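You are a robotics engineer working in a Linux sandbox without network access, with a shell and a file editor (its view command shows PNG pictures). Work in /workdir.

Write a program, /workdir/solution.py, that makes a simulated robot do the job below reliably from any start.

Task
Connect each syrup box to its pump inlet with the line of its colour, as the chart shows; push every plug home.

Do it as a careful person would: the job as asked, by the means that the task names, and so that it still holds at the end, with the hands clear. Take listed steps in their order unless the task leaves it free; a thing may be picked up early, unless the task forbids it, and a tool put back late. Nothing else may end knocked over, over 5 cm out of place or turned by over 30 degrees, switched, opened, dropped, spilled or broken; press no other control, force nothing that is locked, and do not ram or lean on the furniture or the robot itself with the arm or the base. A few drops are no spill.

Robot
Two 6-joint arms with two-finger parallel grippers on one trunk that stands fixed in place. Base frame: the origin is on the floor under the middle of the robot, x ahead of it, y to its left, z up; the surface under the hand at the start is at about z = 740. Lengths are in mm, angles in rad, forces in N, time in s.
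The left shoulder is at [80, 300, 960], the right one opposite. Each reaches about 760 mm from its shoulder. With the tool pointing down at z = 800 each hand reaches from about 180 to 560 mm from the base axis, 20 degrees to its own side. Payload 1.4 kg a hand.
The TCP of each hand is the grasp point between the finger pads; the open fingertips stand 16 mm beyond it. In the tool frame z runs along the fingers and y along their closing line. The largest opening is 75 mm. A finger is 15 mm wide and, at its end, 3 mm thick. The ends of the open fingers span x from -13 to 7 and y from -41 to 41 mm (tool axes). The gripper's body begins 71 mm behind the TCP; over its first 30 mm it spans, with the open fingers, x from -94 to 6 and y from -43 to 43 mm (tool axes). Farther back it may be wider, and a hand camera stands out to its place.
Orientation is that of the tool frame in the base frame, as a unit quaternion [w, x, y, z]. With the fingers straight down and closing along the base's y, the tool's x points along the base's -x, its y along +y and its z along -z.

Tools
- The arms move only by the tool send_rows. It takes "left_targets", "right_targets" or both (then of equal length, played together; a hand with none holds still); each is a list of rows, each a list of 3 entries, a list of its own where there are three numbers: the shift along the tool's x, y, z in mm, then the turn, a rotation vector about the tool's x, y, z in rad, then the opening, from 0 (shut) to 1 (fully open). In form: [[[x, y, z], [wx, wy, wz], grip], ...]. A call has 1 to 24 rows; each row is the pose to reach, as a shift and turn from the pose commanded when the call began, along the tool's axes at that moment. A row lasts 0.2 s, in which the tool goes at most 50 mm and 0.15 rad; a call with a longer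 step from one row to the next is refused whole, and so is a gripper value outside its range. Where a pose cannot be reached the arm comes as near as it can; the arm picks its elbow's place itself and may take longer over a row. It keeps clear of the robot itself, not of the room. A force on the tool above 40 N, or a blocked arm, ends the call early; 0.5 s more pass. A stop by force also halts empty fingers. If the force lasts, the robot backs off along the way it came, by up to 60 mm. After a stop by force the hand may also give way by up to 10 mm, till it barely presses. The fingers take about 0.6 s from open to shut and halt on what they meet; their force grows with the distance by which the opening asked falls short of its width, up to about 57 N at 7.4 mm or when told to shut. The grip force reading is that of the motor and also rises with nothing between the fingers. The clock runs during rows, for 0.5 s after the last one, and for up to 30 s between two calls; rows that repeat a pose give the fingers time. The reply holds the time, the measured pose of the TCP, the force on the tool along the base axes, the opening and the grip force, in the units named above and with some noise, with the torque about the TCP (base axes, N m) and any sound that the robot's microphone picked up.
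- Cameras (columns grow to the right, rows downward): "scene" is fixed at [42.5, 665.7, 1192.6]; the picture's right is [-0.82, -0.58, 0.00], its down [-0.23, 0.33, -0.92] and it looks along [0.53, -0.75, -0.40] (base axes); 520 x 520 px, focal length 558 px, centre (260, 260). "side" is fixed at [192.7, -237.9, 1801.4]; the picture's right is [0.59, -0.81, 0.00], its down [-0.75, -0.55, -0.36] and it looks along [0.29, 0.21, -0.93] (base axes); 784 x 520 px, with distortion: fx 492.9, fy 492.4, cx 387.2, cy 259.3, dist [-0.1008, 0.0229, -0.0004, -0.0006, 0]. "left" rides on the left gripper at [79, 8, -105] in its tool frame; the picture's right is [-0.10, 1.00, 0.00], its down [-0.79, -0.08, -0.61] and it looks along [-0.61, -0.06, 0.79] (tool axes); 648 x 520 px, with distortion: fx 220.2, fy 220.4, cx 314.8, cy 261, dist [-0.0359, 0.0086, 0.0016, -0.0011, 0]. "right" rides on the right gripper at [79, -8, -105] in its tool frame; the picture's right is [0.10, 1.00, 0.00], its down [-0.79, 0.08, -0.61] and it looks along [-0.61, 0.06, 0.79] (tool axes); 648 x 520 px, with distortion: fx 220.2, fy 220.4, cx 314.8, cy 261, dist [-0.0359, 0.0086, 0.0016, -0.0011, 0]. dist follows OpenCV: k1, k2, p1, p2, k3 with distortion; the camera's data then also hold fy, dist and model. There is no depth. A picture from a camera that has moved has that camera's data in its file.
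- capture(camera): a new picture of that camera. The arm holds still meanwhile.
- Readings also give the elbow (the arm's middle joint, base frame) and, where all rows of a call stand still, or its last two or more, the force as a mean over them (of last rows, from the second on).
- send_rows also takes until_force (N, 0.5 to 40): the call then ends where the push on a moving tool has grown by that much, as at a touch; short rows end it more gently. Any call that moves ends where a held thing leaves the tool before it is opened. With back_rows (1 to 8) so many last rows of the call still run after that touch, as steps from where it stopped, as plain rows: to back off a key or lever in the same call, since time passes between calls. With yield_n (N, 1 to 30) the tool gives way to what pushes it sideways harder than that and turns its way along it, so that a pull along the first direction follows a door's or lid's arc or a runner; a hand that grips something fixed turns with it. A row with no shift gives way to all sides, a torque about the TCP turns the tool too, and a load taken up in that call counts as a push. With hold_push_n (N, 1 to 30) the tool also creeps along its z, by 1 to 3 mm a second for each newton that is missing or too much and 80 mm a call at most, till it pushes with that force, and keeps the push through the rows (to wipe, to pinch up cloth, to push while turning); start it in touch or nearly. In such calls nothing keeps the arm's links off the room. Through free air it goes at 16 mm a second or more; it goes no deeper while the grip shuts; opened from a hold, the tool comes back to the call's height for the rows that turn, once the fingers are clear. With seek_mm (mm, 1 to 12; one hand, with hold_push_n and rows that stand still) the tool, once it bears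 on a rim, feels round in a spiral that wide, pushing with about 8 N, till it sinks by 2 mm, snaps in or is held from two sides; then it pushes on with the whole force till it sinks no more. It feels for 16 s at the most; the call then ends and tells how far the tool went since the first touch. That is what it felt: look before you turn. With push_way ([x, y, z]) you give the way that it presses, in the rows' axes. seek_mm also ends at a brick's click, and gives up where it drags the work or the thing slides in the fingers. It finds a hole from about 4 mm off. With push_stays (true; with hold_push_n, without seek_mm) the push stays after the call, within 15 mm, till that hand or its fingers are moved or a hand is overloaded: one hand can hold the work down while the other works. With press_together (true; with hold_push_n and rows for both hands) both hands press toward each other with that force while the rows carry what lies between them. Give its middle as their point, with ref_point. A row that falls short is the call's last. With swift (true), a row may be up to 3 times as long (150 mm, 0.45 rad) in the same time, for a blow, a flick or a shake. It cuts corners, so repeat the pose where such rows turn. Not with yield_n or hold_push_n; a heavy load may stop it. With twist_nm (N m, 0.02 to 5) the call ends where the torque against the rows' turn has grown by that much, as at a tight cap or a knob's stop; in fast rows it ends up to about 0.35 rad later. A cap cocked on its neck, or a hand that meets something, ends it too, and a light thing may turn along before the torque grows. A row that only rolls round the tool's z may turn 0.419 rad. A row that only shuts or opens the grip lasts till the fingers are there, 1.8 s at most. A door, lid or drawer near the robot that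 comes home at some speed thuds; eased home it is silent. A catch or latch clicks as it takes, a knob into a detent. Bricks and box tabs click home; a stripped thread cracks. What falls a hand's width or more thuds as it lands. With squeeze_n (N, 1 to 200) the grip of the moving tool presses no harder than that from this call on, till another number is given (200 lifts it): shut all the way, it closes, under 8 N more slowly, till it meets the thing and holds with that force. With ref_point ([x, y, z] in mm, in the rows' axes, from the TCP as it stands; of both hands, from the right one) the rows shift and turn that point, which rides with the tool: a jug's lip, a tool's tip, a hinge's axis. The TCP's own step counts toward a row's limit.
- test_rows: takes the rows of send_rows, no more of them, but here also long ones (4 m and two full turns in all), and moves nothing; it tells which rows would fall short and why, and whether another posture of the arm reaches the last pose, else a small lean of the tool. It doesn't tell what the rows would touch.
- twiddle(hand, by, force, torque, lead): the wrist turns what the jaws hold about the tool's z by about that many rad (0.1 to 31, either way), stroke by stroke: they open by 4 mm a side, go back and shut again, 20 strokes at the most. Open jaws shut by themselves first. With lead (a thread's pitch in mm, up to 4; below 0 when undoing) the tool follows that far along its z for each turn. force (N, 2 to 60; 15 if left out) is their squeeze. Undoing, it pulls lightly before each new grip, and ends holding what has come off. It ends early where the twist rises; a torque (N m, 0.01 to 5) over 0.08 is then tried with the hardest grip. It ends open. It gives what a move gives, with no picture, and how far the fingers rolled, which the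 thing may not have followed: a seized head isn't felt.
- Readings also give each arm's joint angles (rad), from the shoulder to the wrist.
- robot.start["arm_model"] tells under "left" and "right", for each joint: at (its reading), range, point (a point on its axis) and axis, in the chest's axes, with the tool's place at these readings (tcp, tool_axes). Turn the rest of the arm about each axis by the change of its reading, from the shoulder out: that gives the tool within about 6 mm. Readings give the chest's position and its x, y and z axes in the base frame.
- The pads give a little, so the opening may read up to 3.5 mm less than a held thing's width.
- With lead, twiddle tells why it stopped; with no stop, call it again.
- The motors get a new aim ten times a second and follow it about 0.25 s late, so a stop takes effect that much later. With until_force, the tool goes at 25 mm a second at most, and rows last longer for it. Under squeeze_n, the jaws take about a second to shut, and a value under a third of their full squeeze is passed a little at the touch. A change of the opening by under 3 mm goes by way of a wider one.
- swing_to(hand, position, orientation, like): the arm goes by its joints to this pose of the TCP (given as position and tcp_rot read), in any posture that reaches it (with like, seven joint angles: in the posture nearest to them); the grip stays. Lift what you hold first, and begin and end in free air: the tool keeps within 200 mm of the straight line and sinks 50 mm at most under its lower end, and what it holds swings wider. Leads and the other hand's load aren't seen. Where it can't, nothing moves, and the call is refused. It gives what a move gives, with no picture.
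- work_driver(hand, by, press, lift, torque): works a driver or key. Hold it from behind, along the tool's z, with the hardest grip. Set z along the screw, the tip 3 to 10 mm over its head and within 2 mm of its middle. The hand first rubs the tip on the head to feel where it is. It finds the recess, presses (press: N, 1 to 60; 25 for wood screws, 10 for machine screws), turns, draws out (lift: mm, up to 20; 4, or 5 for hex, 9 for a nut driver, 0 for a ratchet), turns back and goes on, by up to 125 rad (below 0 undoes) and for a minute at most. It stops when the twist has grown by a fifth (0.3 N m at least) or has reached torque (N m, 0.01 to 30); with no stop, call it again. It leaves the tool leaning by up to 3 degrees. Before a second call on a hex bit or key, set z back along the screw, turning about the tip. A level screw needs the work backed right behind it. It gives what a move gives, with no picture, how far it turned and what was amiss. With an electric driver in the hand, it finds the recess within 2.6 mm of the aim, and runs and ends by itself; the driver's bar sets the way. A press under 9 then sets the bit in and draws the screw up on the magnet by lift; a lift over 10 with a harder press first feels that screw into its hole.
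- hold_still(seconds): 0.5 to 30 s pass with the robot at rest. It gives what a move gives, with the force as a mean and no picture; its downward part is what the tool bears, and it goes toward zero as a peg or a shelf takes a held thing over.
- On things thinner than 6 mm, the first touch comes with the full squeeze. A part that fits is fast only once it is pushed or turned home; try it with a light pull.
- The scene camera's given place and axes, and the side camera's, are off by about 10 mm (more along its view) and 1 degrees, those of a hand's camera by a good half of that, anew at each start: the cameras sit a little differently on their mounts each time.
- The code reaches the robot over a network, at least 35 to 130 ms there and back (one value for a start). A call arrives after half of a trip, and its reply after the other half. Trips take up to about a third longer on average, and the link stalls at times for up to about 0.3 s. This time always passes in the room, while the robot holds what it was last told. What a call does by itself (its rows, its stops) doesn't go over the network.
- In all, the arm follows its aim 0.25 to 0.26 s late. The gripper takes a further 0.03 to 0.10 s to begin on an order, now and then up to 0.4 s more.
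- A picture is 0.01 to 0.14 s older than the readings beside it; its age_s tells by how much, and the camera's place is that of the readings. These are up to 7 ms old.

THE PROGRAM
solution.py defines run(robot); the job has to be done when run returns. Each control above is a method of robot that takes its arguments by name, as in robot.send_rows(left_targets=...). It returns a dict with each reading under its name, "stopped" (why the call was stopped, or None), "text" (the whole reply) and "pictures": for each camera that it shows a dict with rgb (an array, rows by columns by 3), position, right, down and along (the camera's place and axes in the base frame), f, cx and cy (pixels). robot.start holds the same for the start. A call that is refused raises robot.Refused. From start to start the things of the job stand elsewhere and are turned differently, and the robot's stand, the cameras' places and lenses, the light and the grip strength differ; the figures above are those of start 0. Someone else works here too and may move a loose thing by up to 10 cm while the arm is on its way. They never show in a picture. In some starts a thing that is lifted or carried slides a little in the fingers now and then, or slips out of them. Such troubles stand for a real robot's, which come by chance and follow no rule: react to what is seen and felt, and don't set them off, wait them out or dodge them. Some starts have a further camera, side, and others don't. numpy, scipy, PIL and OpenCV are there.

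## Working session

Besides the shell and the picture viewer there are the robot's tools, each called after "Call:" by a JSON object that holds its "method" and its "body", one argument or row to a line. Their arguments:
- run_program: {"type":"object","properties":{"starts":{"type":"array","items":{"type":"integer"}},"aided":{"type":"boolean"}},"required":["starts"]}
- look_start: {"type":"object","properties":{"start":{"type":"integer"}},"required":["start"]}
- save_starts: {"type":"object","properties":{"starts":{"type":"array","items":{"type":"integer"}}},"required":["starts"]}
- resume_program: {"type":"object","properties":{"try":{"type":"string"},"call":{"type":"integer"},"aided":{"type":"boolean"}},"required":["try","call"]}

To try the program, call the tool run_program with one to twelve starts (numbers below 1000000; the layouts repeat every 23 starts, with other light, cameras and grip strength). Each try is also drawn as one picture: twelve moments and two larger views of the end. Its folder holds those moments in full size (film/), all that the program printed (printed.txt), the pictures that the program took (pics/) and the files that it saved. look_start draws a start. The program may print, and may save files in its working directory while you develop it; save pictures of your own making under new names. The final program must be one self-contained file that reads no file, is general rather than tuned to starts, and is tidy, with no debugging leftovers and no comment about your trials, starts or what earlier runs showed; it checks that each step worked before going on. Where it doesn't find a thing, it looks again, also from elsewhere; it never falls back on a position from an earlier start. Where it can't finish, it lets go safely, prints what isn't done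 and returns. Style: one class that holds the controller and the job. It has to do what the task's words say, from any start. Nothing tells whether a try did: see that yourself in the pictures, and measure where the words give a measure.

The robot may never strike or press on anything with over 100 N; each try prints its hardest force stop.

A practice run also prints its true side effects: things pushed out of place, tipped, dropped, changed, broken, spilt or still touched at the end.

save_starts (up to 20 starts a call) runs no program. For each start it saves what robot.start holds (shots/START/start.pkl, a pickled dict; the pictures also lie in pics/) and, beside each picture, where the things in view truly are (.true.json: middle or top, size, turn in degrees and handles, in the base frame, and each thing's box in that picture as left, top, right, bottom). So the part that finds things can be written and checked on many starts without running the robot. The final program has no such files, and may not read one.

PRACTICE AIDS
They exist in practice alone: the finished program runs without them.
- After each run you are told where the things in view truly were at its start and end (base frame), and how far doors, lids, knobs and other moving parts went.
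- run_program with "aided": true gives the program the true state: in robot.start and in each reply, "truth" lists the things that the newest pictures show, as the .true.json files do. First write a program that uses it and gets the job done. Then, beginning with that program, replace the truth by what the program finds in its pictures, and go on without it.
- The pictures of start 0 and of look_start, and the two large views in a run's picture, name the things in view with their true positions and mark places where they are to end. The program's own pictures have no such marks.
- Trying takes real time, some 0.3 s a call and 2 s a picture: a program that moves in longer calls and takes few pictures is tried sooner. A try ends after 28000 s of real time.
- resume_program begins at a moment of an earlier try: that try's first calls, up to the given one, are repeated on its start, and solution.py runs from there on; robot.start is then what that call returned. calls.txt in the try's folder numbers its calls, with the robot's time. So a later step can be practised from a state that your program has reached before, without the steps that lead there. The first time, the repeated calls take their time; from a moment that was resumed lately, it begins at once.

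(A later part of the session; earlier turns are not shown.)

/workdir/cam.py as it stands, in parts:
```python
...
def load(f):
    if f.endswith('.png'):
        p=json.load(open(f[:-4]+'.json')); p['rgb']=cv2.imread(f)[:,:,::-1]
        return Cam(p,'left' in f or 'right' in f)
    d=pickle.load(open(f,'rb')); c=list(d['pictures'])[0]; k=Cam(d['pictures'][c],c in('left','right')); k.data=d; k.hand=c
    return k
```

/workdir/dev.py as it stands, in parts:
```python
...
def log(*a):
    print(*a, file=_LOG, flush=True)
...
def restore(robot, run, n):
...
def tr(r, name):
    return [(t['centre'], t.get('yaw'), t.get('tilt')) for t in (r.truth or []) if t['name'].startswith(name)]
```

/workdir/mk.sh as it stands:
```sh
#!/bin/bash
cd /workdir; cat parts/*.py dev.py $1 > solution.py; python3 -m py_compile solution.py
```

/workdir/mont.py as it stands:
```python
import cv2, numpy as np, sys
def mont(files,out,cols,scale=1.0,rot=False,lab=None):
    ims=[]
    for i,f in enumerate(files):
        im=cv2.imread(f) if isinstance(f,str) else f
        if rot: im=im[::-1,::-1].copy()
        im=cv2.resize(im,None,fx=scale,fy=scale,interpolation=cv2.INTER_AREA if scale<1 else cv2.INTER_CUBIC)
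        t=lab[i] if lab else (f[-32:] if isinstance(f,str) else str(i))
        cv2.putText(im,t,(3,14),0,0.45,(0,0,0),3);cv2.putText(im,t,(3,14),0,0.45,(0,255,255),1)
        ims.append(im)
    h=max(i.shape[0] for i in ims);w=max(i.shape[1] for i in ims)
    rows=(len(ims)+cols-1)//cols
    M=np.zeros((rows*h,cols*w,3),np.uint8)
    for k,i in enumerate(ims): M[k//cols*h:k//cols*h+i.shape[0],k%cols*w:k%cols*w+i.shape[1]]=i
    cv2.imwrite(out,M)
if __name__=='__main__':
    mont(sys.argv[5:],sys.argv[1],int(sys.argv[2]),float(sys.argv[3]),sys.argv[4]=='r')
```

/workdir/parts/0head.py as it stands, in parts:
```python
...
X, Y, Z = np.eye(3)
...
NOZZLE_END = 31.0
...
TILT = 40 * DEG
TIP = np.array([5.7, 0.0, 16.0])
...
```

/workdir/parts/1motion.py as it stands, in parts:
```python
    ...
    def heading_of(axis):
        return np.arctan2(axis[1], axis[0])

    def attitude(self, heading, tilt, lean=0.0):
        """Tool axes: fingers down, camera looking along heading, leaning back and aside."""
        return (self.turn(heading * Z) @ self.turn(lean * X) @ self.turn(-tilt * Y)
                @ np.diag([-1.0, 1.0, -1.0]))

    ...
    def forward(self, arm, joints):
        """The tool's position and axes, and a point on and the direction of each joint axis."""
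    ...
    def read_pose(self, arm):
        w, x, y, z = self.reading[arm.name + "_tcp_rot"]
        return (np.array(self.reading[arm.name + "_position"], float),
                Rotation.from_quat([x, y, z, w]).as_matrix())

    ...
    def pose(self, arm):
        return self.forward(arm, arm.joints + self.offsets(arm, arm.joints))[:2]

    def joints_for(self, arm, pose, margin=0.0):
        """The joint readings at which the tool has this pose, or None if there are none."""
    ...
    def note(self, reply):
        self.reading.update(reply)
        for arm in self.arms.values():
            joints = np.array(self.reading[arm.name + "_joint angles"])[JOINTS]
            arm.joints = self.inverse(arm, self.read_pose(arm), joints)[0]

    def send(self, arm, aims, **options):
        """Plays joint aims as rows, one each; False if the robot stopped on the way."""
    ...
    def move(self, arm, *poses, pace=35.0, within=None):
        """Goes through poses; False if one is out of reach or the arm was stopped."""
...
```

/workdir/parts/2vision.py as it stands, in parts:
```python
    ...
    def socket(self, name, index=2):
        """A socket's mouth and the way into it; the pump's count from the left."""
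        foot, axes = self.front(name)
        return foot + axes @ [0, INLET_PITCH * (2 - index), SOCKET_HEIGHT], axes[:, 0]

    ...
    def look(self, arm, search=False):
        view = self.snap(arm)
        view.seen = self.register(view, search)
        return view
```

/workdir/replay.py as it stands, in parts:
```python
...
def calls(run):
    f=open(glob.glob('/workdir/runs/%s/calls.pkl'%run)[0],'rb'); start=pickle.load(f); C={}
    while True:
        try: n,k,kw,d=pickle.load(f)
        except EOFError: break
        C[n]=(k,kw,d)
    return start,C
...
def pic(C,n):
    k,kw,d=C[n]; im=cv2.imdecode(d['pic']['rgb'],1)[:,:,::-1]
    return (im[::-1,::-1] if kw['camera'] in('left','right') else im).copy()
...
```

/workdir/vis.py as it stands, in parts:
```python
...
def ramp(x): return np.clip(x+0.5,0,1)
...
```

View /workdir/tmp/a.jpg

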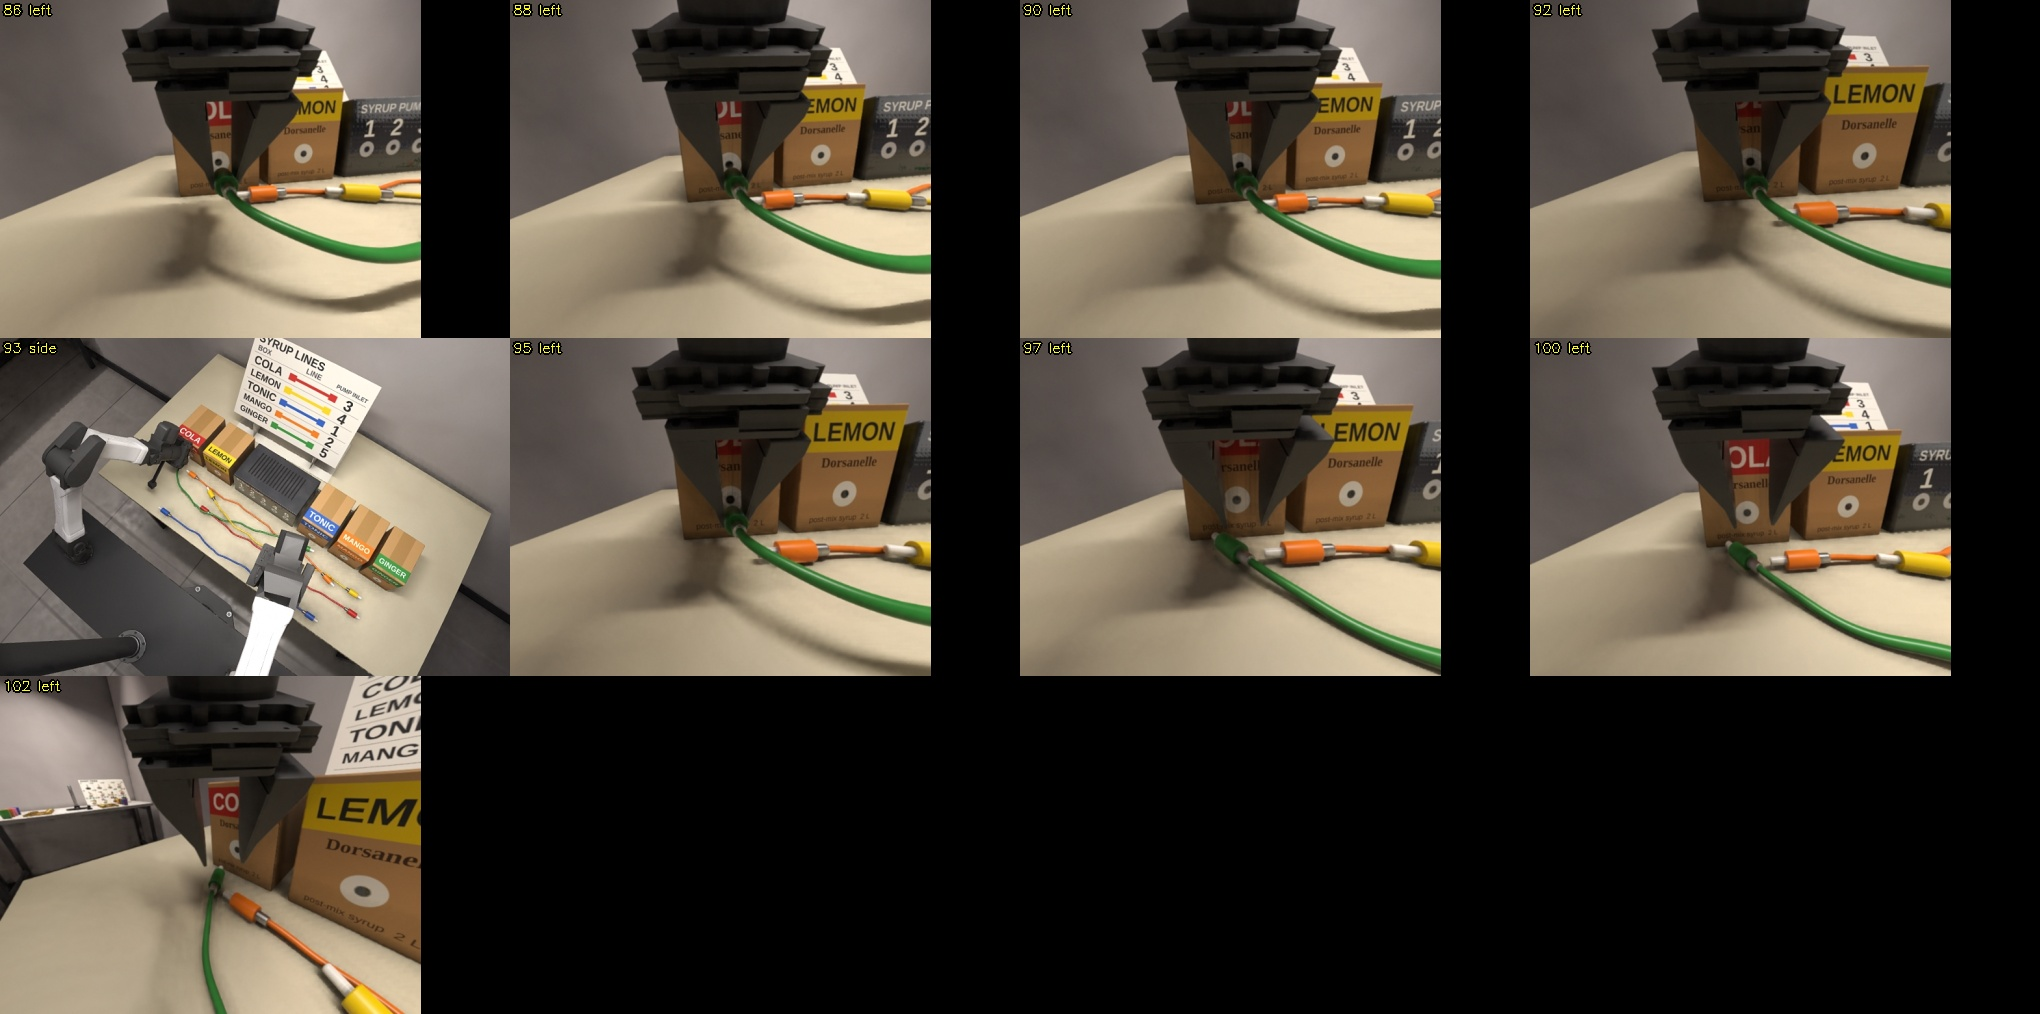

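```bash
cd /workdir && cat > e3.py <<'EOF'
def run(robot):
    r,j=restore(robot,'004*',84)
    arm=j.arms['left']
    P,R=j.pose(arm); j.move(arm,(P+[0,0,30],R),pace=10)
    q0=arm.joints.copy(); D=[]
    t0=time.time()
    sg=np.array([1,1,-1,1,1,1])
    for s in [1]*36+[-1]*50:
        j.send(arm,[arm.aim+s*sg*0.0015]); D.append(np.r_[arm.aim-q0,arm.joints-q0,j.reading['left_force'],j.reading['left_wrist_torque'],j.reading['clock']])
    log(time.time()-t0)
    for k in range(4):
        j.note(r.hold_still(seconds=2)); D.append(np.r_[arm.aim-q0,arm.joints-q0,j.reading['left_force'],j.reading['left_wrist_torque'],j.reading['clock']])
    np.save('ramp.npy',D)
    rng=np.random.default_rng(0)
    band=np.array([4,19,13,13,16,12])*1e-3
    for k in range(12):
        g=j.joints_for(arm,(P+[0,0,30]+rng.uniform(-6,6,3),R))
        if k<6: aims=[g+(-1)**(i//2)*band*(1.7-1.0*(i//2)/10) for i in range(22)]+[g]
        else: aims=[g+(-1)**(i)*band*(2.4-1.6*i/21) for i in range(22)]+[g]
        j.send(arm,aims); log(k,(arm.joints-g)*1000,j.read_pose(arm)[0]-j.forward(arm,g)[0])
    log(time.time()-t0)
EOF
./mk.sh e3.py
```

```text
(no output)
```

Call:
{"method": "resume_program", "body": {
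  "try": "004_start0",
  "call": 84,
  "aided": true
}}

```text
start 0: the program crashed; ended at 178 s after 92 calls; force stops 0; side effects: syrup line green a is still touched; picture: runs/006_start0/film.png
truly, at the start (base frame, mm): red line middle [415.0, -178.0, 744.0]; red plug middle [417.0, 124.0, 749.0], turned 179.0 degrees; red plug middle [415.0, -480.0, 749.0], turned 0.0 degrees; yellow line middle [448.0, -157.0, 747.0]; yellow plug middle [480.0, 135.0, 749.0], turned -13.0 degrees; yellow plug middle [472.0, -451.0, 749.0], turned -180.0 degrees; blue line middle [329.0, -71.0, 744.0]; blue plug middle [328.0, 231.0, 749.0], turned 8.0 degrees; blue plug middle [330.0, -373.0, 749.0], turned 3.0 degrees; orange line middle [494.0, -58.0, 744.0]; orange plug middle [497.0, 243.0, 749.0], turned 2.0 degrees; orange plug middle [463.0, -357.0, 749.0], turned -26.0 degrees; green line middle [480.0, -22.0, 745.0]; green plug middle [445.0, 275.0, 749.0], turned -1.0 degrees; green plug middle [512.0, -319.0, 749.0], turned -174.0 degrees; cola syrup box middle [600.0, 290.0, 807.0], turned -90.0 degrees
truly, at the end (base frame, mm): red line middle [415.0, -178.0, 744.0]; red plug middle [416.0, 124.0, 749.0], turned 178.0 degrees; red plug middle [415.0, -480.0, 749.0], turned 0.0 degrees; yellow line middle [449.0, -153.0, 746.0]; yellow plug middle [477.0, 142.0, 749.0], turned -24.0 degrees; yellow plug middle [472.0, -451.0, 749.0], turned -180.0 degrees; blue line middle [329.0, -71.0, 744.0]; blue plug middle [328.0, 231.0, 749.0], turned 8.0 degrees; blue plug middle [330.0, -373.0, 749.0], turned 3.0 degrees; orange line middle [493.0, -58.0, 744.0]; orange plug middle [497.0, 244.0, 749.0], turned 175.0 degrees; orange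 plug middle [462.0, -357.0, 749.0], turned -25.0 degrees; green line middle [430.0, 54.0, 764.0]; green plug middle [439.0, 295.0, 820.0], turned -97.0 degrees; green plug middle [507.0, -235.0, 749.0], turned -166.0 degrees; cola syrup box middle [600.0, 290.0, 807.0], turned -90.0 degrees
Traceback (most recent call last):
  File "solution.py", line 707, in run
    j.send(arm,aims); log(k,(arm.joints-g)*1000,j.read_pose(arm)[0]-j.forward(arm,g)[0])
    ~~~~~~^^^^^^^^^^
  File "solution.py", line 174, in send
    self.note(self.robot.send_rows(**{arm.name + "_targets": rows}, **options))
              ~~~~~~~~~~~~~~~~~~~~^^^^^^^^^^^^^^^^^^^^^^^^^^^^^^^^^^^^^^^^^^^^
  File "solution.py", line 661, in g
    try: r = fn(**kw)
             ~~^^^^^^
Refused: row 3 steps farther than a row can; nothing moved
```

```bash
cd /workdir && cat runs/006*/log.txt; python3 -c "
import numpy as np,glob
np.set_printoptions(precision=1,suppress=True,linewidth=200,threshold=100000)
D=np.load(glob.glob('runs/006*/ramp.npy')[0])
print(np.c_[D[:,0]*1000,D[:,6:12]*1000,(D[:,:6]-D[:,6:12])*1000,D[:,12:15]])
"; python3 -c "import matplotlib; print(matplotlib.__version__)"
```

```text
141.40201783180237
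REFUSED send_rows row 3 steps farther than a row can; nothing moved
[[ -7.1   0.2  -0.4  -1.3   8.8   2.5   1.6  -7.3 -24.1 -13.1   6.5 -13.6 -14.2  -0.1   0.   -2.9]
 [ -5.6   0.6  -0.4  -1.9   9.4   2.7   1.8  -6.1 -22.6 -14.    7.4 -12.3 -13.   -0.3   0.3  -1.3]
 [ -4.1   0.5  -1.2   0.3   5.4   2.1  -0.2  -4.6 -20.4 -17.7  12.9 -10.2  -9.5   1.   -0.7  -2.4]
 [ -2.6   0.2  -1.2  -0.3   5.9   1.8  -0.4  -2.8 -18.8 -18.6  13.8  -8.5  -7.7  -0.2   0.1  -1.7]
 [ -1.1   2.4  -0.4  -1.2   6.3   3.3   1.4  -3.5 -18.1 -19.1  15.   -8.4  -8.    0.3  -1.1  -1.8]
 [  0.4   2.4  -0.5  -1.8   6.8   3.3   1.3  -2.  -16.6 -20.1  16.   -6.9  -6.5  -0.3   0.   -1.4]
 [  1.9   4.7  -0.4  -3.6   8.6   4.7   3.1  -2.8 -15.1 -19.8  15.7  -6.8  -6.7  -0.4   0.3  -1.2]
 [  3.4   4.   -0.7  -4.3   9.6   4.3   2.6  -0.6 -13.3 -20.6  16.2  -4.9  -4.7   0.8  -0.4  -0.7]
 [  4.9   5.2  -0.7  -4.9  10.2   4.4   1.6  -0.3 -11.8 -21.5  17.1  -3.5  -2.3   0.2   0.4  -1. ]
 [  6.4   5.2  -0.7  -5.5  10.7   4.4   1.6   1.2 -10.3 -22.4  18.   -2.   -0.8  -0.5  -0.8  -2.4]
 [  7.9   5.6  -0.6  -9.2  20.7   5.    4.    2.3  -8.9 -20.2   9.6  -1.2  -1.6  -1.3   0.1  -2.5]
 [  9.4   5.3  -0.9 -12.6  22.4   2.4   2.5   4.1  -7.1 -18.3   9.4   3.    1.4  -1.    0.3  -1.1]
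 [ 10.9   5.3  -0.9 -13.1  23.    2.3   2.5   5.7  -5.6 -19.3  10.3   4.5   2.9  -1.2   0.2  -2. ]
 [ 12.4   5.6  -0.8 -13.7  23.5   2.5   2.7   6.8  -4.2 -20.2  11.2   5.8   4.2  -1.    0.5  -2. ]
 [ 13.9   5.9  -0.5 -14.7  22.3   2.8   2.9   8.1  -3.1 -20.7  14.    7.1   5.5  -1.6   0.2  -0.5]
 [ 15.4   6.2  -0.4 -15.8  23.4   3.    3.1   9.3  -1.6 -21.1  14.4   8.4   6.8  -1.5   0.4  -2.1]
 [ 16.9   6.1  -0.4 -16.4  23.9   3.    3.1  10.8  -0.1 -22.   15.3   9.9   8.3  -0.9   0.5  -0.7]
 [ 18.4   6.5  -0.1 -16.8  24.1   3.2   3.3  12.    1.1 -23.1  16.7  11.2   9.5  -1.2  -0.1  -0.7]
 [ 19.9  11.    0.2 -25.5  32.4   2.2   1.9   8.9   2.2 -15.8   9.9  13.7  12.5  -0.4   0.4   0.4]
 [ 21.4  12.8   0.7 -29.   37.5   5.8   4.6   8.6   3.3 -13.9   6.3  11.6  11.3  -1.9  -0.3  -0.8]
 [ 22.9  12.8   0.7 -29.6  38.    5.7   4.6  10.1   4.8 -14.8   7.3  13.1  12.8  -1.5   0.5  -0.7]
 [ 24.4  15.3   1.1 -30.2  38.2   6.6   4.6   9.1   5.8 -15.7   8.6  13.7  14.3  -2.4   0.6  -1.2]
 [ 25.9  16.7   1.3 -31.9  37.9   5.7   6.3   9.2   7.2 -15.5  10.4  16.2  14.1  -2.9   0.7  -1.2]
 [ 27.4  20.    0.9 -31.9  38.4   7.8   8.8   7.5   9.1 -17.   11.3  15.6  13.   -2.3   0.   -0.5]
 [ 28.9  22.6   0.7 -33.4  40.    6.9   9.7   6.3  10.8 -17.   11.3  18.   13.7  -1.3   0.8   0.3]
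 [ 30.4  25.1   1.2 -34.1  42.4  10.9  12.9   5.3  11.8 -17.8  10.4  15.5  11.9  -2.1   0.5  -1. ]
 [ 31.9  26.    1.3 -34.8  43.1  14.   14.8   6.   13.2 -18.6  11.1  13.9  11.5  -2.3   0.3   0.3]
 [ 33.4  26.3   1.6 -35.3  43.3  14.2  15.1   7.1  14.4 -19.6  12.5  15.2  12.8  -3.    1.2  -1. ]
 [ 34.9  27.2   2.  -35.2  42.9  14.8  15.8   7.7  15.5 -21.2  14.4  16.1  13.6  -2.5   0.7   0.4]
 [ 36.4  27.3   1.4 -33.8  40.2  14.9  15.8   9.1  17.6 -24.1  18.6  17.5  15.1  -2.7   1.1  -0.9]
 [ 37.9  28.8   0.9 -45.2  54.   14.6  19.6   9.1  19.6 -14.2   6.3  19.3  12.8  -1.9   0.4  -0.4]
 [ 39.4  30.8   4.7 -46.   53.1  17.1  25.    8.6  17.3 -14.9   8.7  18.3   8.8  -3.    0.5   1. ]
 [ 40.9  30.8   4.7 -46.   53.1  17.1  25.   10.1  18.8 -16.4  10.2  19.8  10.3  -2.2   1.1   0.7]
 [ 42.4  32.4   5.1 -46.6  53.3  18.   26.3  10.   19.9 -17.3  11.5  20.3  10.6  -2.2   0.3  -0.4]
 [ 43.9  33.1   4.9 -46.8  53.8  18.5  26.8  10.9  21.6 -18.6  12.5  21.4  11.6  -2.6   0.8   0.3]
 [ 45.4  38.7   6.9 -48.7  60.1  21.5  25.2   6.7  21.1 -18.2   7.7  19.9  14.7  -2.3   0.6   0.6]
 [ 43.9  38.4   6.9 -48.7  60.1  21.3  24.9   5.5  19.6 -16.7   6.2  18.6  13.4  -1.6  -0.3   0.4]
 [ 42.4  38.6   7.3 -48.6  59.8  24.   26.4   3.8  17.7 -15.3   4.9  14.4  10.5  -1.9   0.5   0. ]
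 [ 40.9  39.    8.  -50.1  60.7  26.1  26.    1.9  15.5 -12.3   2.5  10.8   9.4  -1.4   0.7   0.2]
 [ 39.4  37.8   7.5 -48.4  57.5  25.5  24.9   1.7  14.5 -12.5   4.3   9.9   8.9  -2.7  -0.9   0.2]
 [ 37.9  37.7   7.6 -48.9  58.   25.4  24.9   0.2  12.9 -10.5   2.3   8.4   7.5  -1.9   0.5  -0.7]
 [ 36.4  35.3   6.8 -50.1  59.9  25.2  26.8   1.1  12.2  -7.7  -1.2   7.1   4.1  -0.4   0.4   0. ]
 [ 34.9  35.3   6.8 -50.1  59.9  25.2  26.8  -0.4  10.7  -6.2  -2.7   5.6   2.6  -1.3  -0.1  -0.6]
 [ 33.4  35.3   6.9 -50.7  60.5  25.2  26.8  -1.8   9.1  -4.2  -4.7   4.2   1.1  -0.8  -1.2   0.3]
 [ 31.9  33.4   6.7 -50.4  60.1  21.6  24.1  -1.5   7.8  -2.9  -5.9   6.3   2.3  -1.2  -0.1   0.8]
 [ 30.4  33.4   7.  -50.9  60.3  21.5  24.1  -3.    6.   -1.   -7.5   4.8   0.8  -0.5  -0.3  -0.8]
 [ 28.9  32.2   7.2 -49.5  58.6  20.8  23.1  -3.3   4.3  -0.9  -7.3   4.1   0.3  -1.9  -0.1  -0.5]
 [ 27.4  31.9   6.9 -49.6  59.   20.6  22.9  -4.5   3.1   0.7  -9.3   2.8  -1.   -1.1  -0.4  -1.4]
 [ 25.9  33.    7.3 -50.2  59.4  23.8  25.   -7.1   1.2   2.8 -11.1  -2.   -4.6   0.7   0.2  -0.5]
 [ 24.4  32.7   7.3 -50.1  59.4  23.6  24.7  -8.3  -0.3   4.2 -12.6  -3.3  -5.9   0.2  -0.5   0. ]
 [ 22.9  27.7   6.4 -51.7  61.7  21.8  24.6  -4.8  -0.9   7.3 -16.4  -2.9  -7.2   0.5  -0.7   0.2]
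 [ 21.4  27.4   6.7 -51.5  61.2  21.6  24.3  -5.9  -2.7   8.6 -17.4  -4.3  -8.5   0.6  -0.2  -0.4]
 [ 19.9  27.4   6.7 -51.5  61.2  21.6  24.3  -7.4  -4.2  10.1 -18.9  -5.8 -10.    1.1  -0.5   1.3]
 [ 18.4  27.1   6.4 -51.   61.1  21.4  24.1  -8.6  -5.4  11.2 -20.3  -7.1 -11.2   0.9   0.   -0.4]
 [ 16.9  21.    6.  -50.   60.3  20.9  22.5  -4.1  -6.5  11.6 -21.   -8.  -11.1   1.2   0.2  -0.4]
 [ 15.4  21.    6.3 -49.9  59.9  20.9  22.5  -5.6  -8.3  13.  -22.1  -9.5 -12.6   0.4  -0.4   0.1]
 [ 13.9  21.    6.3 -49.9  59.9  20.9  22.5  -7.1  -9.8  14.5 -23.6 -11.  -14.1   0.8  -0.8   0.2]
 [ 12.4  20.4   6.2 -48.6  58.7  20.5  22.   -8.  -11.2  14.7 -23.9 -12.1 -15.1   1.8  -0.3   0.2]
 [ 10.9  21.1   6.3 -45.5  53.   21.1  22.4 -10.2 -12.8  13.1 -19.7 -14.2 -17.1   1.5  -0.1   0. ]
 [  9.4  20.8   5.9 -45.6  53.4  20.9  22.2 -11.4 -13.9  14.7 -21.7 -15.5 -18.3   2.1  -0.9   0. ]
 [  7.9  15.9   4.9 -40.3  47.   16.1  19.   -8.  -14.4  10.9 -16.7 -12.2 -16.6   2.5  -1.   -1.4]
 [  6.4  14.1   4.5 -39.6  44.6  12.4  16.2  -7.7 -15.5  11.7 -15.8 -10.1 -15.4   2.4  -1.3  -0.5]
 [  4.9  12.2   5.  -39.2  43.6  11.2  14.7  -7.3 -17.5  12.8 -16.3 -10.4 -15.4   2.5  -1.6  -0.5]
 [  3.4  11.9   4.7 -38.7  43.5  11.   14.5  -8.5 -18.7  13.8 -17.7 -11.7 -16.6   2.2  -1.1  -1.1]
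 [  1.9   9.9   4.6 -38.6  43.4   9.8  13.   -8.  -20.1  15.2 -19.1 -12.  -16.6   1.9  -1.6  -0.5]
 [  0.4   9.3   4.5 -38.5  43.3   9.4  12.5  -8.9 -21.5  16.6 -20.5 -13.  -17.6   2.6  -1.1  -1.2]
 [ -1.1   8.    3.8 -37.6  43.    8.6  11.5  -9.1 -22.3  17.2 -21.8 -13.8 -18.1   2.7  -0.9  -2. ]
 [ -2.6   5.7   4.1 -38.4  43.6   7.2   9.7  -8.3 -24.1  19.5 -23.8 -13.8 -17.8   1.8  -1.   -1. ]
 [ -4.1   2.1   3.3 -26.9  30.6   1.8   3.7  -6.2 -24.8   9.5 -12.4  -9.9 -13.3   1.8  -0.9  -1.9]
 [ -5.6   3.6   2.9 -25.3  27.    4.7   4.1  -9.2 -25.9   9.4 -10.2 -14.3 -15.3   3.7  -1.   -1. ]
 [ -7.1   2.9   2.9 -25.2  26.9   4.3   3.6 -10.  -27.4  10.8 -11.7 -15.4 -16.2   2.5  -1.6  -1.2]
 [ -8.6  -0.1   1.9 -28.3  30.9   2.4   1.3  -8.5 -27.9  15.4 -17.1 -15.  -15.4   2.   -1.1  -2. ]
 [-10.1  -2.2   1.2 -28.4  31.6  -1.5  -1.6  -7.9 -28.7  17.  -19.3 -12.6 -14.    3.1  -0.9  -0.5]
 [-11.6  -2.5  -1.6 -26.8  30.9  -1.7  -1.9  -9.1 -27.4  16.9 -20.1 -14.  -15.3   2.8  -0.8  -1.2]
 [-13.1  -3.8  -1.6 -26.8  30.8  -2.5  -2.9  -9.3 -28.9  18.4 -21.6 -14.6 -15.7   2.4  -0.6  -1.5]
 [-14.6  -9.1  -5.8 -21.2  26.7  -8.4  -8.3  -5.4 -26.2  14.3 -18.9 -10.3 -11.8   2.6  -0.8  -1.4]
 [-16.1  -8.9  -5.8 -21.2  26.7  -8.9 -10.   -7.2 -27.7  15.8 -20.4 -11.2 -11.6   1.9  -0.5  -0.7]
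 [-17.6  -8.9  -6.1 -20.8  26.6  -8.9 -10.   -8.7 -28.9  16.9 -21.8 -12.7 -13.1   3.1  -1.   -0.9]
 [-19.1 -10.7  -6.5 -20.9  27.  -11.9 -10.7  -8.4 -30.   18.5 -23.7 -11.2 -13.9   3.2  -1.5  -0.4]
 [-20.6 -12.1  -6.2 -20.7  26.5 -10.2 -10.6  -8.5 -31.8  19.8 -24.8 -14.4 -15.6   2.5  -2.2  -0.8]
 [-22.1 -13.6  -6.5 -20.8  26.9 -13.8 -13.   -8.5 -33.   21.4 -26.6 -12.4 -14.7   1.4  -1.2  -1.6]
 [-23.6 -17.3 -13.2 -14.9  19.4 -19.  -12.7  -6.3 -27.8  17.  -20.6  -8.6 -16.4   3.5  -0.9  -1.4]
 [-25.1 -19.  -13.7 -12.2  19.  -20.9 -15.9  -6.1 -28.8  15.8 -21.7  -8.3 -14.8   3.   -0.8  -1.5]
 [-26.6 -19.7 -13.7 -12.2  19.  -21.3 -16.4  -6.9 -30.3  17.3 -23.2  -9.4 -15.8   3.1  -0.7  -0.1]
 [-28.1 -23.  -15.9 -10.3  17.3 -24.1 -20.8  -5.  -29.6  16.9 -23.1  -8.  -12.8   2.6  -1.1  -1.3]
 [-29.6 -23.7 -16.2  -9.8  17.2 -24.5 -21.4  -5.9 -30.8  17.9 -24.5  -9.1 -13.8   2.2  -1.3  -1.5]
 [-29.6 -23.7 -16.5  -9.4  17.1 -24.5 -21.4  -5.9 -30.5  17.5 -24.4  -9.1 -13.8   2.9   0.2  -1.8]
 [-29.6 -24.  -17.2  -8.6  16.9 -24.7 -21.6  -5.6 -29.8  16.7 -24.2  -8.9 -13.5   3.   -1.3  -0.9]
 [-29.6 -24.3 -17.5  -8.1  16.8 -24.9 -21.9  -5.2 -29.5  16.3 -24.1  -8.7 -13.3   1.9  -0.4  -1.2]
 [-29.6 -24.7 -17.5  -7.6  16.3 -25.1 -22.1  -4.9 -29.5  15.7 -23.5  -8.5 -13.    1.6   0.   -0.9]]Traceback (most recent call last):
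  File "<string>", line 1, in <module>
    import matplotlib; print(matplotlib.__version__)
    ^^^^^^^^^^^^^^^^^
ModuleNotFoundError: No module named 'matplotlib'
```

```bash
cd /workdir && cat > e4.py <<'EOF'
BAND=np.array([7,22,14,13,14,13])*1e-3
def run(robot):
    r,j=restore(robot,'004*',84)
    arm=j.arms['left']
    R0=j.attitude(0,TILT)
    hc=TIP+np.array([-1,0,9])@R0; ha=X@R0; ht=hc+NOZZLE_END*ha
    name='yellow'
    def goal(gap,dy=0,dz=0,yaw=0,pitch=0):
        m,a=j.socket(name); R=j.attitude(j.heading_of(a)+yaw,TILT+pitch)
        return (m-a*gap+[0,dy,dz]-R@ht,R)
    def state(tag,look=True):
        if look: v=j.look(arm)
        P,R=j.pose(arm); m,a=j.socket(name)
        log(r.n,tag,'tip-mouth',P+R@ht-m,'axis',R@ha,j.reading['left_force'],j.reading['left_wrist_torque'],((arm.aim-arm.joints)*1000).round(),*((v.seen,'truth',tr(r,'green plug')[0],tr(r,'lemon'),j.reading['left_opening']) if look else ()))
    j.move(arm,goal(30),pace=15); state('30')
    lead=None
    def land(gap,dy,dz,n=4):
        nonlocal lead
        g=j.joints_for(arm,goal(gap,dy,dz)); w=j.joints_for(arm,goal(gap+8,dy,dz,*best))
        s=np.sign(g-w)
        if lead is None: lead=s*BAND; log((g-w)*1000)
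        back=w+lead-2*s*BAND
        j.send(arm,[(arm.aim+back)/2,back,back]+list(np.linspace(w+lead,g+lead,n+1))+[g+lead])
        e=j.read_pose(arm)[0]-j.forward(arm,g)[0]
        log('   land',e,((arm.joints-g)*1000).round(1)); lead=lead+(g-arm.joints)*0.9
        return e
    g=j.joints_for(arm,goal(0))
    best=max(itertools.product((-.03,0,.03),repeat=2),key=lambda o:np.abs(j.joints_for(arm,goal(8,0,0,*o))-g)[:5].min())
    land(10,0,0); state('10'); land(6,0,0); land(4,0,0); state('4')
    for dy,dz in [(0,0),(1.5,0),(-1.5,0),(0,1.5),(0,-1.5),(3,0),(-3,0),(0,3),(0,-3),(0,0)]:
        log('---',dy,dz)
        land(1,dy,dz); state('landed')
        d=j.joints_for(arm,goal(-11,dy,dz))-j.joints_for(arm,goal(1,dy,dz))
        j.send(arm,list(np.linspace(arm.aim,arm.aim+d,5)[1:])+[arm.aim+d]); state('pushed')
        if (dy,dz)==(0,0) and r.n>110: break
        j.send(arm,list(np.linspace(arm.aim,arm.aim-d*1.5-np.sign(d)*BAND*[0,2,2,0,0,0],3)[1:])); state('back',False)
    for k in range(7):
        j.send(arm,list(np.linspace(arm.aim,arm.aim+d*.5,3)[1:])); state('more')
EOF
./mk.sh e4.py
```

```text
(no output)
```

Call:
{"method": "resume_program", "body": {
  "try": "004_start0",
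  "call": 84,
  "aided": true
}}

```text
start 0: the program ran to its end; ended at 171 s after 71 calls; force stops 1, the hardest at 40 N; side effects: syrup line green a is still touched; syrup lemon is still touched; picture: runs/007_start0/film.png
truly, at the start (base frame, mm): red line middle [415.0, -178.0, 744.0]; red plug middle [417.0, 124.0, 749.0], turned 179.0 degrees; red plug middle [415.0, -480.0, 749.0], turned 0.0 degrees; yellow line middle [448.0, -157.0, 747.0]; yellow plug middle [480.0, 135.0, 749.0], turned -13.0 degrees; yellow plug middle [472.0, -451.0, 749.0], turned -180.0 degrees; blue line middle [329.0, -71.0, 744.0]; blue plug middle [328.0, 231.0, 749.0], turned 8.0 degrees; blue plug middle [330.0, -373.0, 749.0], turned 3.0 degrees; orange line middle [494.0, -58.0, 744.0]; orange plug middle [497.0, 243.0, 749.0], turned 2.0 degrees; orange plug middle [463.0, -357.0, 749.0], turned -26.0 degrees; green line middle [480.0, -22.0, 745.0]; green plug middle [445.0, 275.0, 749.0], turned -1.0 degrees; green plug middle [512.0, -319.0, 749.0], turned -174.0 degrees; cola syrup box middle [600.0, 290.0, 807.0], turned -90.0 degrees
truly, at the end (base frame, mm): red line middle [414.0, -178.0, 744.0]; red plug middle [414.0, 124.0, 749.0], turned -2.0 degrees; red plug middle [415.0, -480.0, 749.0], turned 0.0 degrees; yellow line middle [450.0, -153.0, 746.0]; yellow plug middle [478.0, 142.0, 749.0], turned -22.0 degrees; yellow plug middle [472.0, -451.0, 749.0], turned -180.0 degrees; blue line middle [329.0, -71.0, 744.0]; blue plug middle [328.0, 231.0, 749.0], turned 8.0 degrees; blue plug middle [330.0, -373.0, 749.0], turned 3.0 degrees; orange line middle [493.0, -58.0, 744.0]; orange plug middle [497.0, 244.0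, 749.0], turned 175.0 degrees; orange plug middle [462.0, -357.0, 749.0], turned -21.0 degrees; green line middle [437.0, 18.0, 759.0]; green plug middle [507.0, 161.0, 790.0], turned -147.0 degrees; green plug middle [510.0, -245.0, 749.0], turned -168.0 degrees; lemon syrup box middle [621.0, 160.0, 807.0], turned -90.0 degrees
```

```bash
cd /workdir; cat runs/007*/log.txt | cut -c1-260
```

```text
86 30 tip-mouth [-34.1    7.96  -3.69] axis [ 1.    0.01 -0.01] [-1.3, 1.6, 1.0] [0.02, -0.02, -0.05] [  7.  24. -23.  19.  21.  16.] {'red', 'yellow'} truth ([479.0, 168.0, 781.0], -91.0, 90) [([620.0, 160.0, 807.0], -90.0, 0)] 16.7
[-20.63  20.31 -60.24  59.26 -40.61 -33.45]
   land [-1.6   1.63 -1.43] [-1.1 -0.5  6.7 -2.2  2.9  1.5]
88 10 tip-mouth [-12.25  -0.3   -1.33] axis [ 1.  0. -0.] [-2.9, 1.4, 1.0] [-0.01, -0.09, 0.06] [ -6.  23. -21.  15. -17. -15.] {'red', 'yellow'} truth ([500.0, 159.0, 783.0], -88.0, 90) [([620.0, 160.0, 807.0], -90.0, 0)] 16.7
   land [-0.84  0.   -0.38] [-1.7 -1.8  5.  -3.8 -7.2 -2.7]
   land [0.46 0.01 0.53] [ 1.8  0.7 -4.5  5.5  7.1  4.5]
91 4 tip-mouth [-3.84  0.59  0.21] axis [ 1.    0.01 -0.  ] [-2.7, 1.6, 0.4] [0.02, -0.04, 0.05] [ -6.  23. -20.  13. -17. -16.] {'red'} truth ([509.0, 160.0, 785.0], -88.0, 90) [([620.0, 160.0, 807.0], -90.0, 0)] 16.7
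--- 0 0
   land [-0.52 -0.33  0.26] [-0.5 -1.6 -0.4  4.  -4.1  1.8]
93 landed tip-mouth [-1.8  -0.63  0.26] axis [ 1. -0. -0.] [-3.7, 1.1, 0.3] [-0.01, -0.05, 0.05] [ -6.  25. -20.   9. -12. -18.] {'red', 'yellow'} truth ([511.0, 159.0, 785.0], -89.0, 90) [([620.0, 160.0, 807.0], -90.0, 0)] 16.7
95 pushed tip-mouth [ 3.76 -1.51 -5.1 ] axis [ 1.   -0.01 -0.03] [-6.3, 0.5, 1.5] [0.0, -0.29, 0.08] [-11.  23. -24. -11.  -9. -19.] {'red'} truth ([516.0, 158.0, 780.0], -99.0, 89) [([620.0, 160.0, 807.0], -90.0, 0)] 16.7
96 back tip-mouth [-17.71   3.98 -14.12] axis [ 1.   -0.01 -0.05] [2.7, -0.6, -1.5] [-0.01, 0.06, 0.02] [  0. -38.   7. -23.   1.  -6.]
--- 1.5 0
   land [ 1.21 -0.91  0.32] [ 2.3  2.9 -5.  -0.2  3.5 -2.6]
98 landed tip-mouth [-0.3   0.27  0.26] axis [ 1. -0.  0.] [-3.3, 0.0, 1.6] [-0.01, -0.04, 0.05] [ -8.  22. -15.  10. -16. -15.] {'red', 'yellow'} truth ([512.0, 160.0, 784.0], -87.0, 90) [([620.0, 160.0, 807.0], -90.0, 0)] 16.7
100 pushed tip-mouth [8.27 0.71 0.69] axis [ 1.   -0.   -0.01] [-5.3, 1.3, 2.4] [0.02, -0.07, 0.05] [-11.  29. -18.  -9. -17. -16.] {'red'} truth ([520.0, 160.0, 785.0], -92.0, 90) [([620.0, 160.0, 807.0], -90.0, 0)] 16.7
101 back tip-mouth [-9.95  4.82 -6.97] axis [ 1.   -0.   -0.02] [1.8, -0.9, -1.3] [-0.02, -0.03, -0.01] [ -0. -34.  15.  -7.  -6.  -6.]
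--- -1.5 0
   land [-0.56  0.14 -1.  ] [ 1.3  1.   4.7 -6.5  4.2  3.5]
103 landed tip-mouth [-2.14 -1.61 -1.75] axis [ 1. -0. -0.] [-2.5, 0.9, 0.5] [-0.02, -0.08, 0.05] [ -9.  21. -20.  16. -20. -19.] {'red', 'yellow'} truth ([511.0, 158.0, 783.0], -87.0, 90) [([620.0, 160.0, 807.0], -90.0, 0)] 16.7
105 pushed tip-mouth [ 4.04 -1.94 -5.2 ] axis [ 1.   -0.   -0.03] [-4.9, 0.7, 1.8] [0.04, -0.25, 0.06] [-12.  23. -21. -10. -12. -17.] {'red'} truth ([516.0, 157.0, 780.0], -98.0, 89) [([620.0, 160.0, 807.0], -90.0, 0)] 16.7
106 back tip-mouth [-17.39   4.08 -14.06] axis [ 1.   -0.01 -0.06] [2.2, -1.3, -2.4] [0.01, 0.03, 0.01] [  0. -39.  14. -30.  -3.  -4.]
--- 0 1.5
   land [-0.34  0.4  -0.66] [-2.2 -0.3  4.6 -6.1 -5.8 -4.2]
108 landed tip-mouth [-2.22  0.    0.52] axis [ 1.   -0.01 -0.  ] [-3.4, 1.5, 0.3] [0.01, -0.04, 0.05] [ -7.  22. -24.  22. -14. -14.] {'red', 'yellow'} truth ([511.0, 160.0, 785.0], -89.0, 90) [([620.0, 160.0, 807.0], -90.0, 0)] 16.7
110 pushed tip-mouth [6.61 0.5  0.24] axis [ 1.   -0.01 -0.02] [-5.2, 1.1, 0.6] [0.0, -0.06, 0.04] [ -7.  27. -25.   3. -10. -13.] {'red', 'yellow'} truth ([520.0, 160.0, 785.0], -94.0, 89) [([620.0, 160.0, 807.0], -90.0, 0)] 16.7
111 back tip-mouth [-12.49   4.75  -7.44] axis [ 1.   -0.01 -0.04] [2.5, -0.6, -2.0] [-0.04, 0.01, 0.0] [  4. -36.  13.  -9.  -1.  -2.]
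--- 0 -1.5
   land [-0.07 -0.2   0.97] [ 0.2 -2.7 -0.2  2.6  0.   2.8]
113 landed tip-mouth [-1.22 -0.19 -0.57] axis [ 1.  0. -0.] [-3.7, 1.2, 0.4] [-0.02, -0.06, 0.05] [ -7.  25. -24.  19. -15. -17.] {'red', 'yellow'} truth ([512.0, 159.0, 784.0], -88.0, 90) [([620.0, 160.0, 807.0], -90.0, 0)] 16.7
115 pushed tip-mouth [ 4.97  0.27 -0.45] axis [ 1.   -0.   -0.03] [-6.5, 1.2, 5.1] [0.0, -0.12, 0.06] [-10.  34. -21. -22. -12. -12.] {'red'} truth ([517.0, 160.0, 785.0], -98.0, 89) [([620.0, 160.0, 807.0], -90.0, 0)] 16.7
116 back tip-mouth [-14.67   5.26 -13.62] axis [ 1.   -0.   -0.05] [3.0, -0.2, -2.2] [0.01, -0.02, 0.01] [ -0. -42.  13. -20.  -7.  -3.]
--- 3 0
   land [ 0.27  0.02 -0.35] [ 0.5  3.8 -9.4 12.9  2.  -0.1]
118 landed tip-mouth [-1.16  2.87 -0.91] axis [ 1.   -0.   -0.01] [-3.3, 1.0, 1.0] [-0.04, -0.03, 0.08] [ -8.  20. -14.   6. -17. -17.] {'red', 'yellow'} truth ([512.0, 163.0, 784.0], -90.0, 90) [([620.0, 160.0, 807.0], -90.0, 0)] 16.7
120 pushed tip-mouth [ 2.02  2.74 -5.67] axis [ 1.   -0.01 -0.04] [-8.1, 1.2, 3.4] [-0.1, -0.47, 0.04] [-11.  24. -25. -12. -12. -16.] {'red', 'yellow'} truth ([516.0, 163.0, 780.0], -102.0, 88) [([620.0, 160.0, 807.0], -90.0, 0)] 16.7
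121 back tip-mouth [-16.81   7.87 -12.75] axis [ 1.   -0.01 -0.06] [3.2, -0.9, -2.5] [0.02, 0.02, 0.01] [  1. -38.  13. -26.  -3.  -6.]
--- -3 0
   land [ 0.71  0.8  -0.12] [ -2.4  -0.8   7.4 -15.1  -1.7  -3.6]
123 landed tip-mouth [ 0.24 -1.97 -0.  ] axis [1.   0.   0.01] [-2.7, 0.4, 0.4] [-0.01, -0.04, 0.05] [ -5.  22. -23.  22. -15. -14.] {'red', 'yellow'} truth ([514.0, 158.0, 784.0], -83.0, 91) [([620.0, 160.0, 807.0], -90.0, 0)] 16.7
125 pushed tip-mouth [ 3.35 -1.87 -6.5 ] axis [ 1.   -0.   -0.02] [-6.1, 0.9, 2.0] [0.04, -0.36, 0.12] [ -9.  22. -33.  -2.  -7. -14.] {'red'} truth ([516.0, 157.0, 779.0], -97.0, 89) [([620.0, 160.0, 807.0], -90.0, 0)] 16.7
126 back tip-mouth [-15.07   2.43 -12.53] axis [ 1.   -0.01 -0.04] [2.5, -0.3, -1.4] [-0.02, 0.0, 0.03] [  1. -40.  12. -24.   0.  -3.]
--- 0 3
   land [-0.66 -0.24  0.32] [ 1.8 -0.5 -4.3 10.8  2.6  1.6]
128 landed tip-mouth [-1.89 -0.13  2.81] axis [ 1.    0.   -0.01] [-4.0, 0.0, 1.5] [-0.02, -0.04, 0.09] [ -7.  22. -18.  10. -17. -16.] {'red', 'yellow'} truth ([511.0, 159.0, 788.0], -89.0, 90) [([620.0, 160.0, 807.0], -90.0, 0)] 16.7
130 pushed tip-mouth [6.02 0.39 0.16] axis [ 1.   -0.01 -0.02] [-4.0, 1.6, 1.5] [-0.01, -0.02, 0.03] [ -8.  23. -23.   1. -14. -13.] {'red', 'yellow'} truth ([519.0, 160.0, 785.0], -95.0, 89) [([620.0, 160.0, 807.0], -90.0, 0)] 16.7
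131 back tip-mouth [-12.1    4.28  -7.2 ] axis [ 1.   -0.01 -0.04] [2.4, -1.2, -2.7] [0.03, -0.03, 0.0] [  3. -41.  19. -11.  -4.  -4.]
--- 0 -3
   land [ 0.05 -0.24 -0.11] [ 0.  -0.1  2.1 -4.3 -1.5 -1.3]
133 landed tip-mouth [-0.54 -0.16 -2.69] axis [1. 0. 0.] [-2.1, 1.0, 0.9] [-0.02, -0.04, 0.03] [ -7.  22. -20.  16. -16. -14.] {'red', 'yellow'} truth ([513.0, 159.0, 782.0], -86.0, 91) [([620.0, 160.0, 807.0], -90.0, 0)] 16.7
135 pushed tip-mouth [ 2.41 -0.37 -7.19] axis [ 1.   -0.01 -0.03] [-8.8, 0.9, 2.2] [0.05, -0.5, 0.12] [-11.  28. -32.  -7. -11. -15.] {'red', 'yellow'} truth ([515.0, 159.0, 778.0], -97.0, 89) [([620.0, 160.0, 807.0], -90.0, 0)] 16.7
136 back tip-mouth [-14.84   4.16 -15.23] axis [ 1.   -0.01 -0.05] [3.2, -1.5, -2.0] [0.02, 0.03, 0.03] [  2. -42.  17. -25.  -1.  -4.]
--- 0 0
   land [ 0.25 -0.25 -0.36] [ 0.8  1.4  0.6 -3.5  2.1  3.2]
138 landed tip-mouth [-0.3   0.17 -0.12] axis [1. 0. 0.] [-2.3, 0.5, 0.5] [0.01, -0.03, 0.03] [ -8.  21. -21.  19. -18. -17.] {'red', 'yellow'} truth ([513.0, 160.0, 784.0], -86.0, 91) [([620.0, 160.0, 807.0], -90.0, 0)] 16.7
140 pushed tip-mouth [ 4.16  0.05 -0.82] axis [ 1.   -0.01 -0.02] [-6.6, 1.2, 3.0] [-0.03, -0.1, 0.03] [-11.  33. -31.  -6. -14. -14.] {'red', 'yellow'} truth ([517.0, 159.0, 784.0], -95.0, 89) [([620.0, 160.0, 807.0], -90.0, 0)] 16.7
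142 more tip-mouth [ 4.91  0.21 -0.66] axis [ 1.   -0.   -0.04] [-8.7, 2.1, 5.2] [-0.02, -0.15, 0.1] [-15.  42. -33. -32. -14. -14.] {'red'} truth ([517.0, 160.0, 785.0], -103.0, 88) [([620.0, 160.0, 807.0], -90.0, 0)] 16.7
144 more tip-mouth [ 5.39  0.17 -0.53] axis [ 1.   -0.01 -0.05] [-16.0, 3.9, 8.0] [-0.45, -1.36, -0.01] [-18.  53. -43. -44. -14. -15.] {'red'} truth ([518.0, 160.0, 785.0], -109.0, 88) [([621.0, 160.0, 807.0], -90.0, 0)] 16.7
146 more tip-mouth [ 3.12  0.55 -0.55] axis [ 1.   -0.01 -0.08] [-21.2, 4.2, 10.1] [-0.67, -1.81, -0.14] [-21.  64. -44. -85. -10. -18.] {'red'} truth ([515.0, 160.0, 786.0], -120.0, 86) [([621.0, 160.0, 807.0], -90.0, 0)] 16.7
148 more tip-mouth [ 1.28  0.8  -0.54] axis [ 1.   -0.01 -0.1 ] [-24.6, 5.1, 13.3] [-0.79, -2.23, -0.15] [ -24.   77.  -57. -105.   -8.  -22.] {'red'} truth ([514.0, 160.0, 787.0], -127.0, 85) [([621.0, 160.0, 807.0], -90.0, 0)] 16.7
150 more tip-mouth [-1.23  1.1  -0.4 ] axis [ 0.99 -0.01 -0.13] [-28.3, 5.3, 15.0] [-0.84, -2.65, -0.03] [ -27.   88.  -56. -148.   -4.  -26.] {'red'} truth ([511.0, 161.0, 788.0], -136.0, 83) [([621.0, 160.0, 807.0], -90.0, 0)] 16.7
152 more tip-mouth [-3.57  1.27 -0.31] axis [ 0.99 -0.02 -0.15] [-31.9, 5.4, 19.3] [-0.96, -3.04, -0.04] [ -30.   99.  -61. -179.    1.  -30.] {'red'} truth ([509.0, 161.0, 789.0], -142.0, 81) [([621.0, 160.0, 807.0], -90.0, 0)] 16.7
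#153 STOPPED stopped in row 2 (left hand): the force on the tool passed its limit at 40 N (the readings are from after the stop); the commanded pose is now the measured one
#153   ~ stops so far: 1, the hardest at 40 N
#153   ~ stopped in row 2 (left hand): the force on the tool passed its limit at 40 N (the readings are from after the stop); the commanded pose is now the measured one
#154   ~ stops so far: 1, the hardest at 40 N
155 more tip-mouth [-7.83  1.15 -0.21] axis [ 0.98 -0.03 -0.19] [-1.6, -0.1, 1.6] [-0.09, -0.32, -0.07] [-1.  1.  2. -5.  0. -1.] {'red', 'yellow'} truth ([507.0, 161.0, 790.0], -147.0, 80) [([621.0, 160.0, 807.0], -90.0, 0)] 16.7
```

```bash
cd /workdir && python3 - <<'EOF'
from replay import *
start,C=calls('007*')
cs=[91,98,100,110,115,140,146,152]
mont([pic(C,n)[120:350,210:470].copy() for n in cs],'tmp/a.jpg',4,1.8,lab=[str(n) for n in cs])
EOF
ls runs/007*/film | tail -4
```

```text
08_150s.png
09_158s.png
10_166s.png
11_171s.png
```

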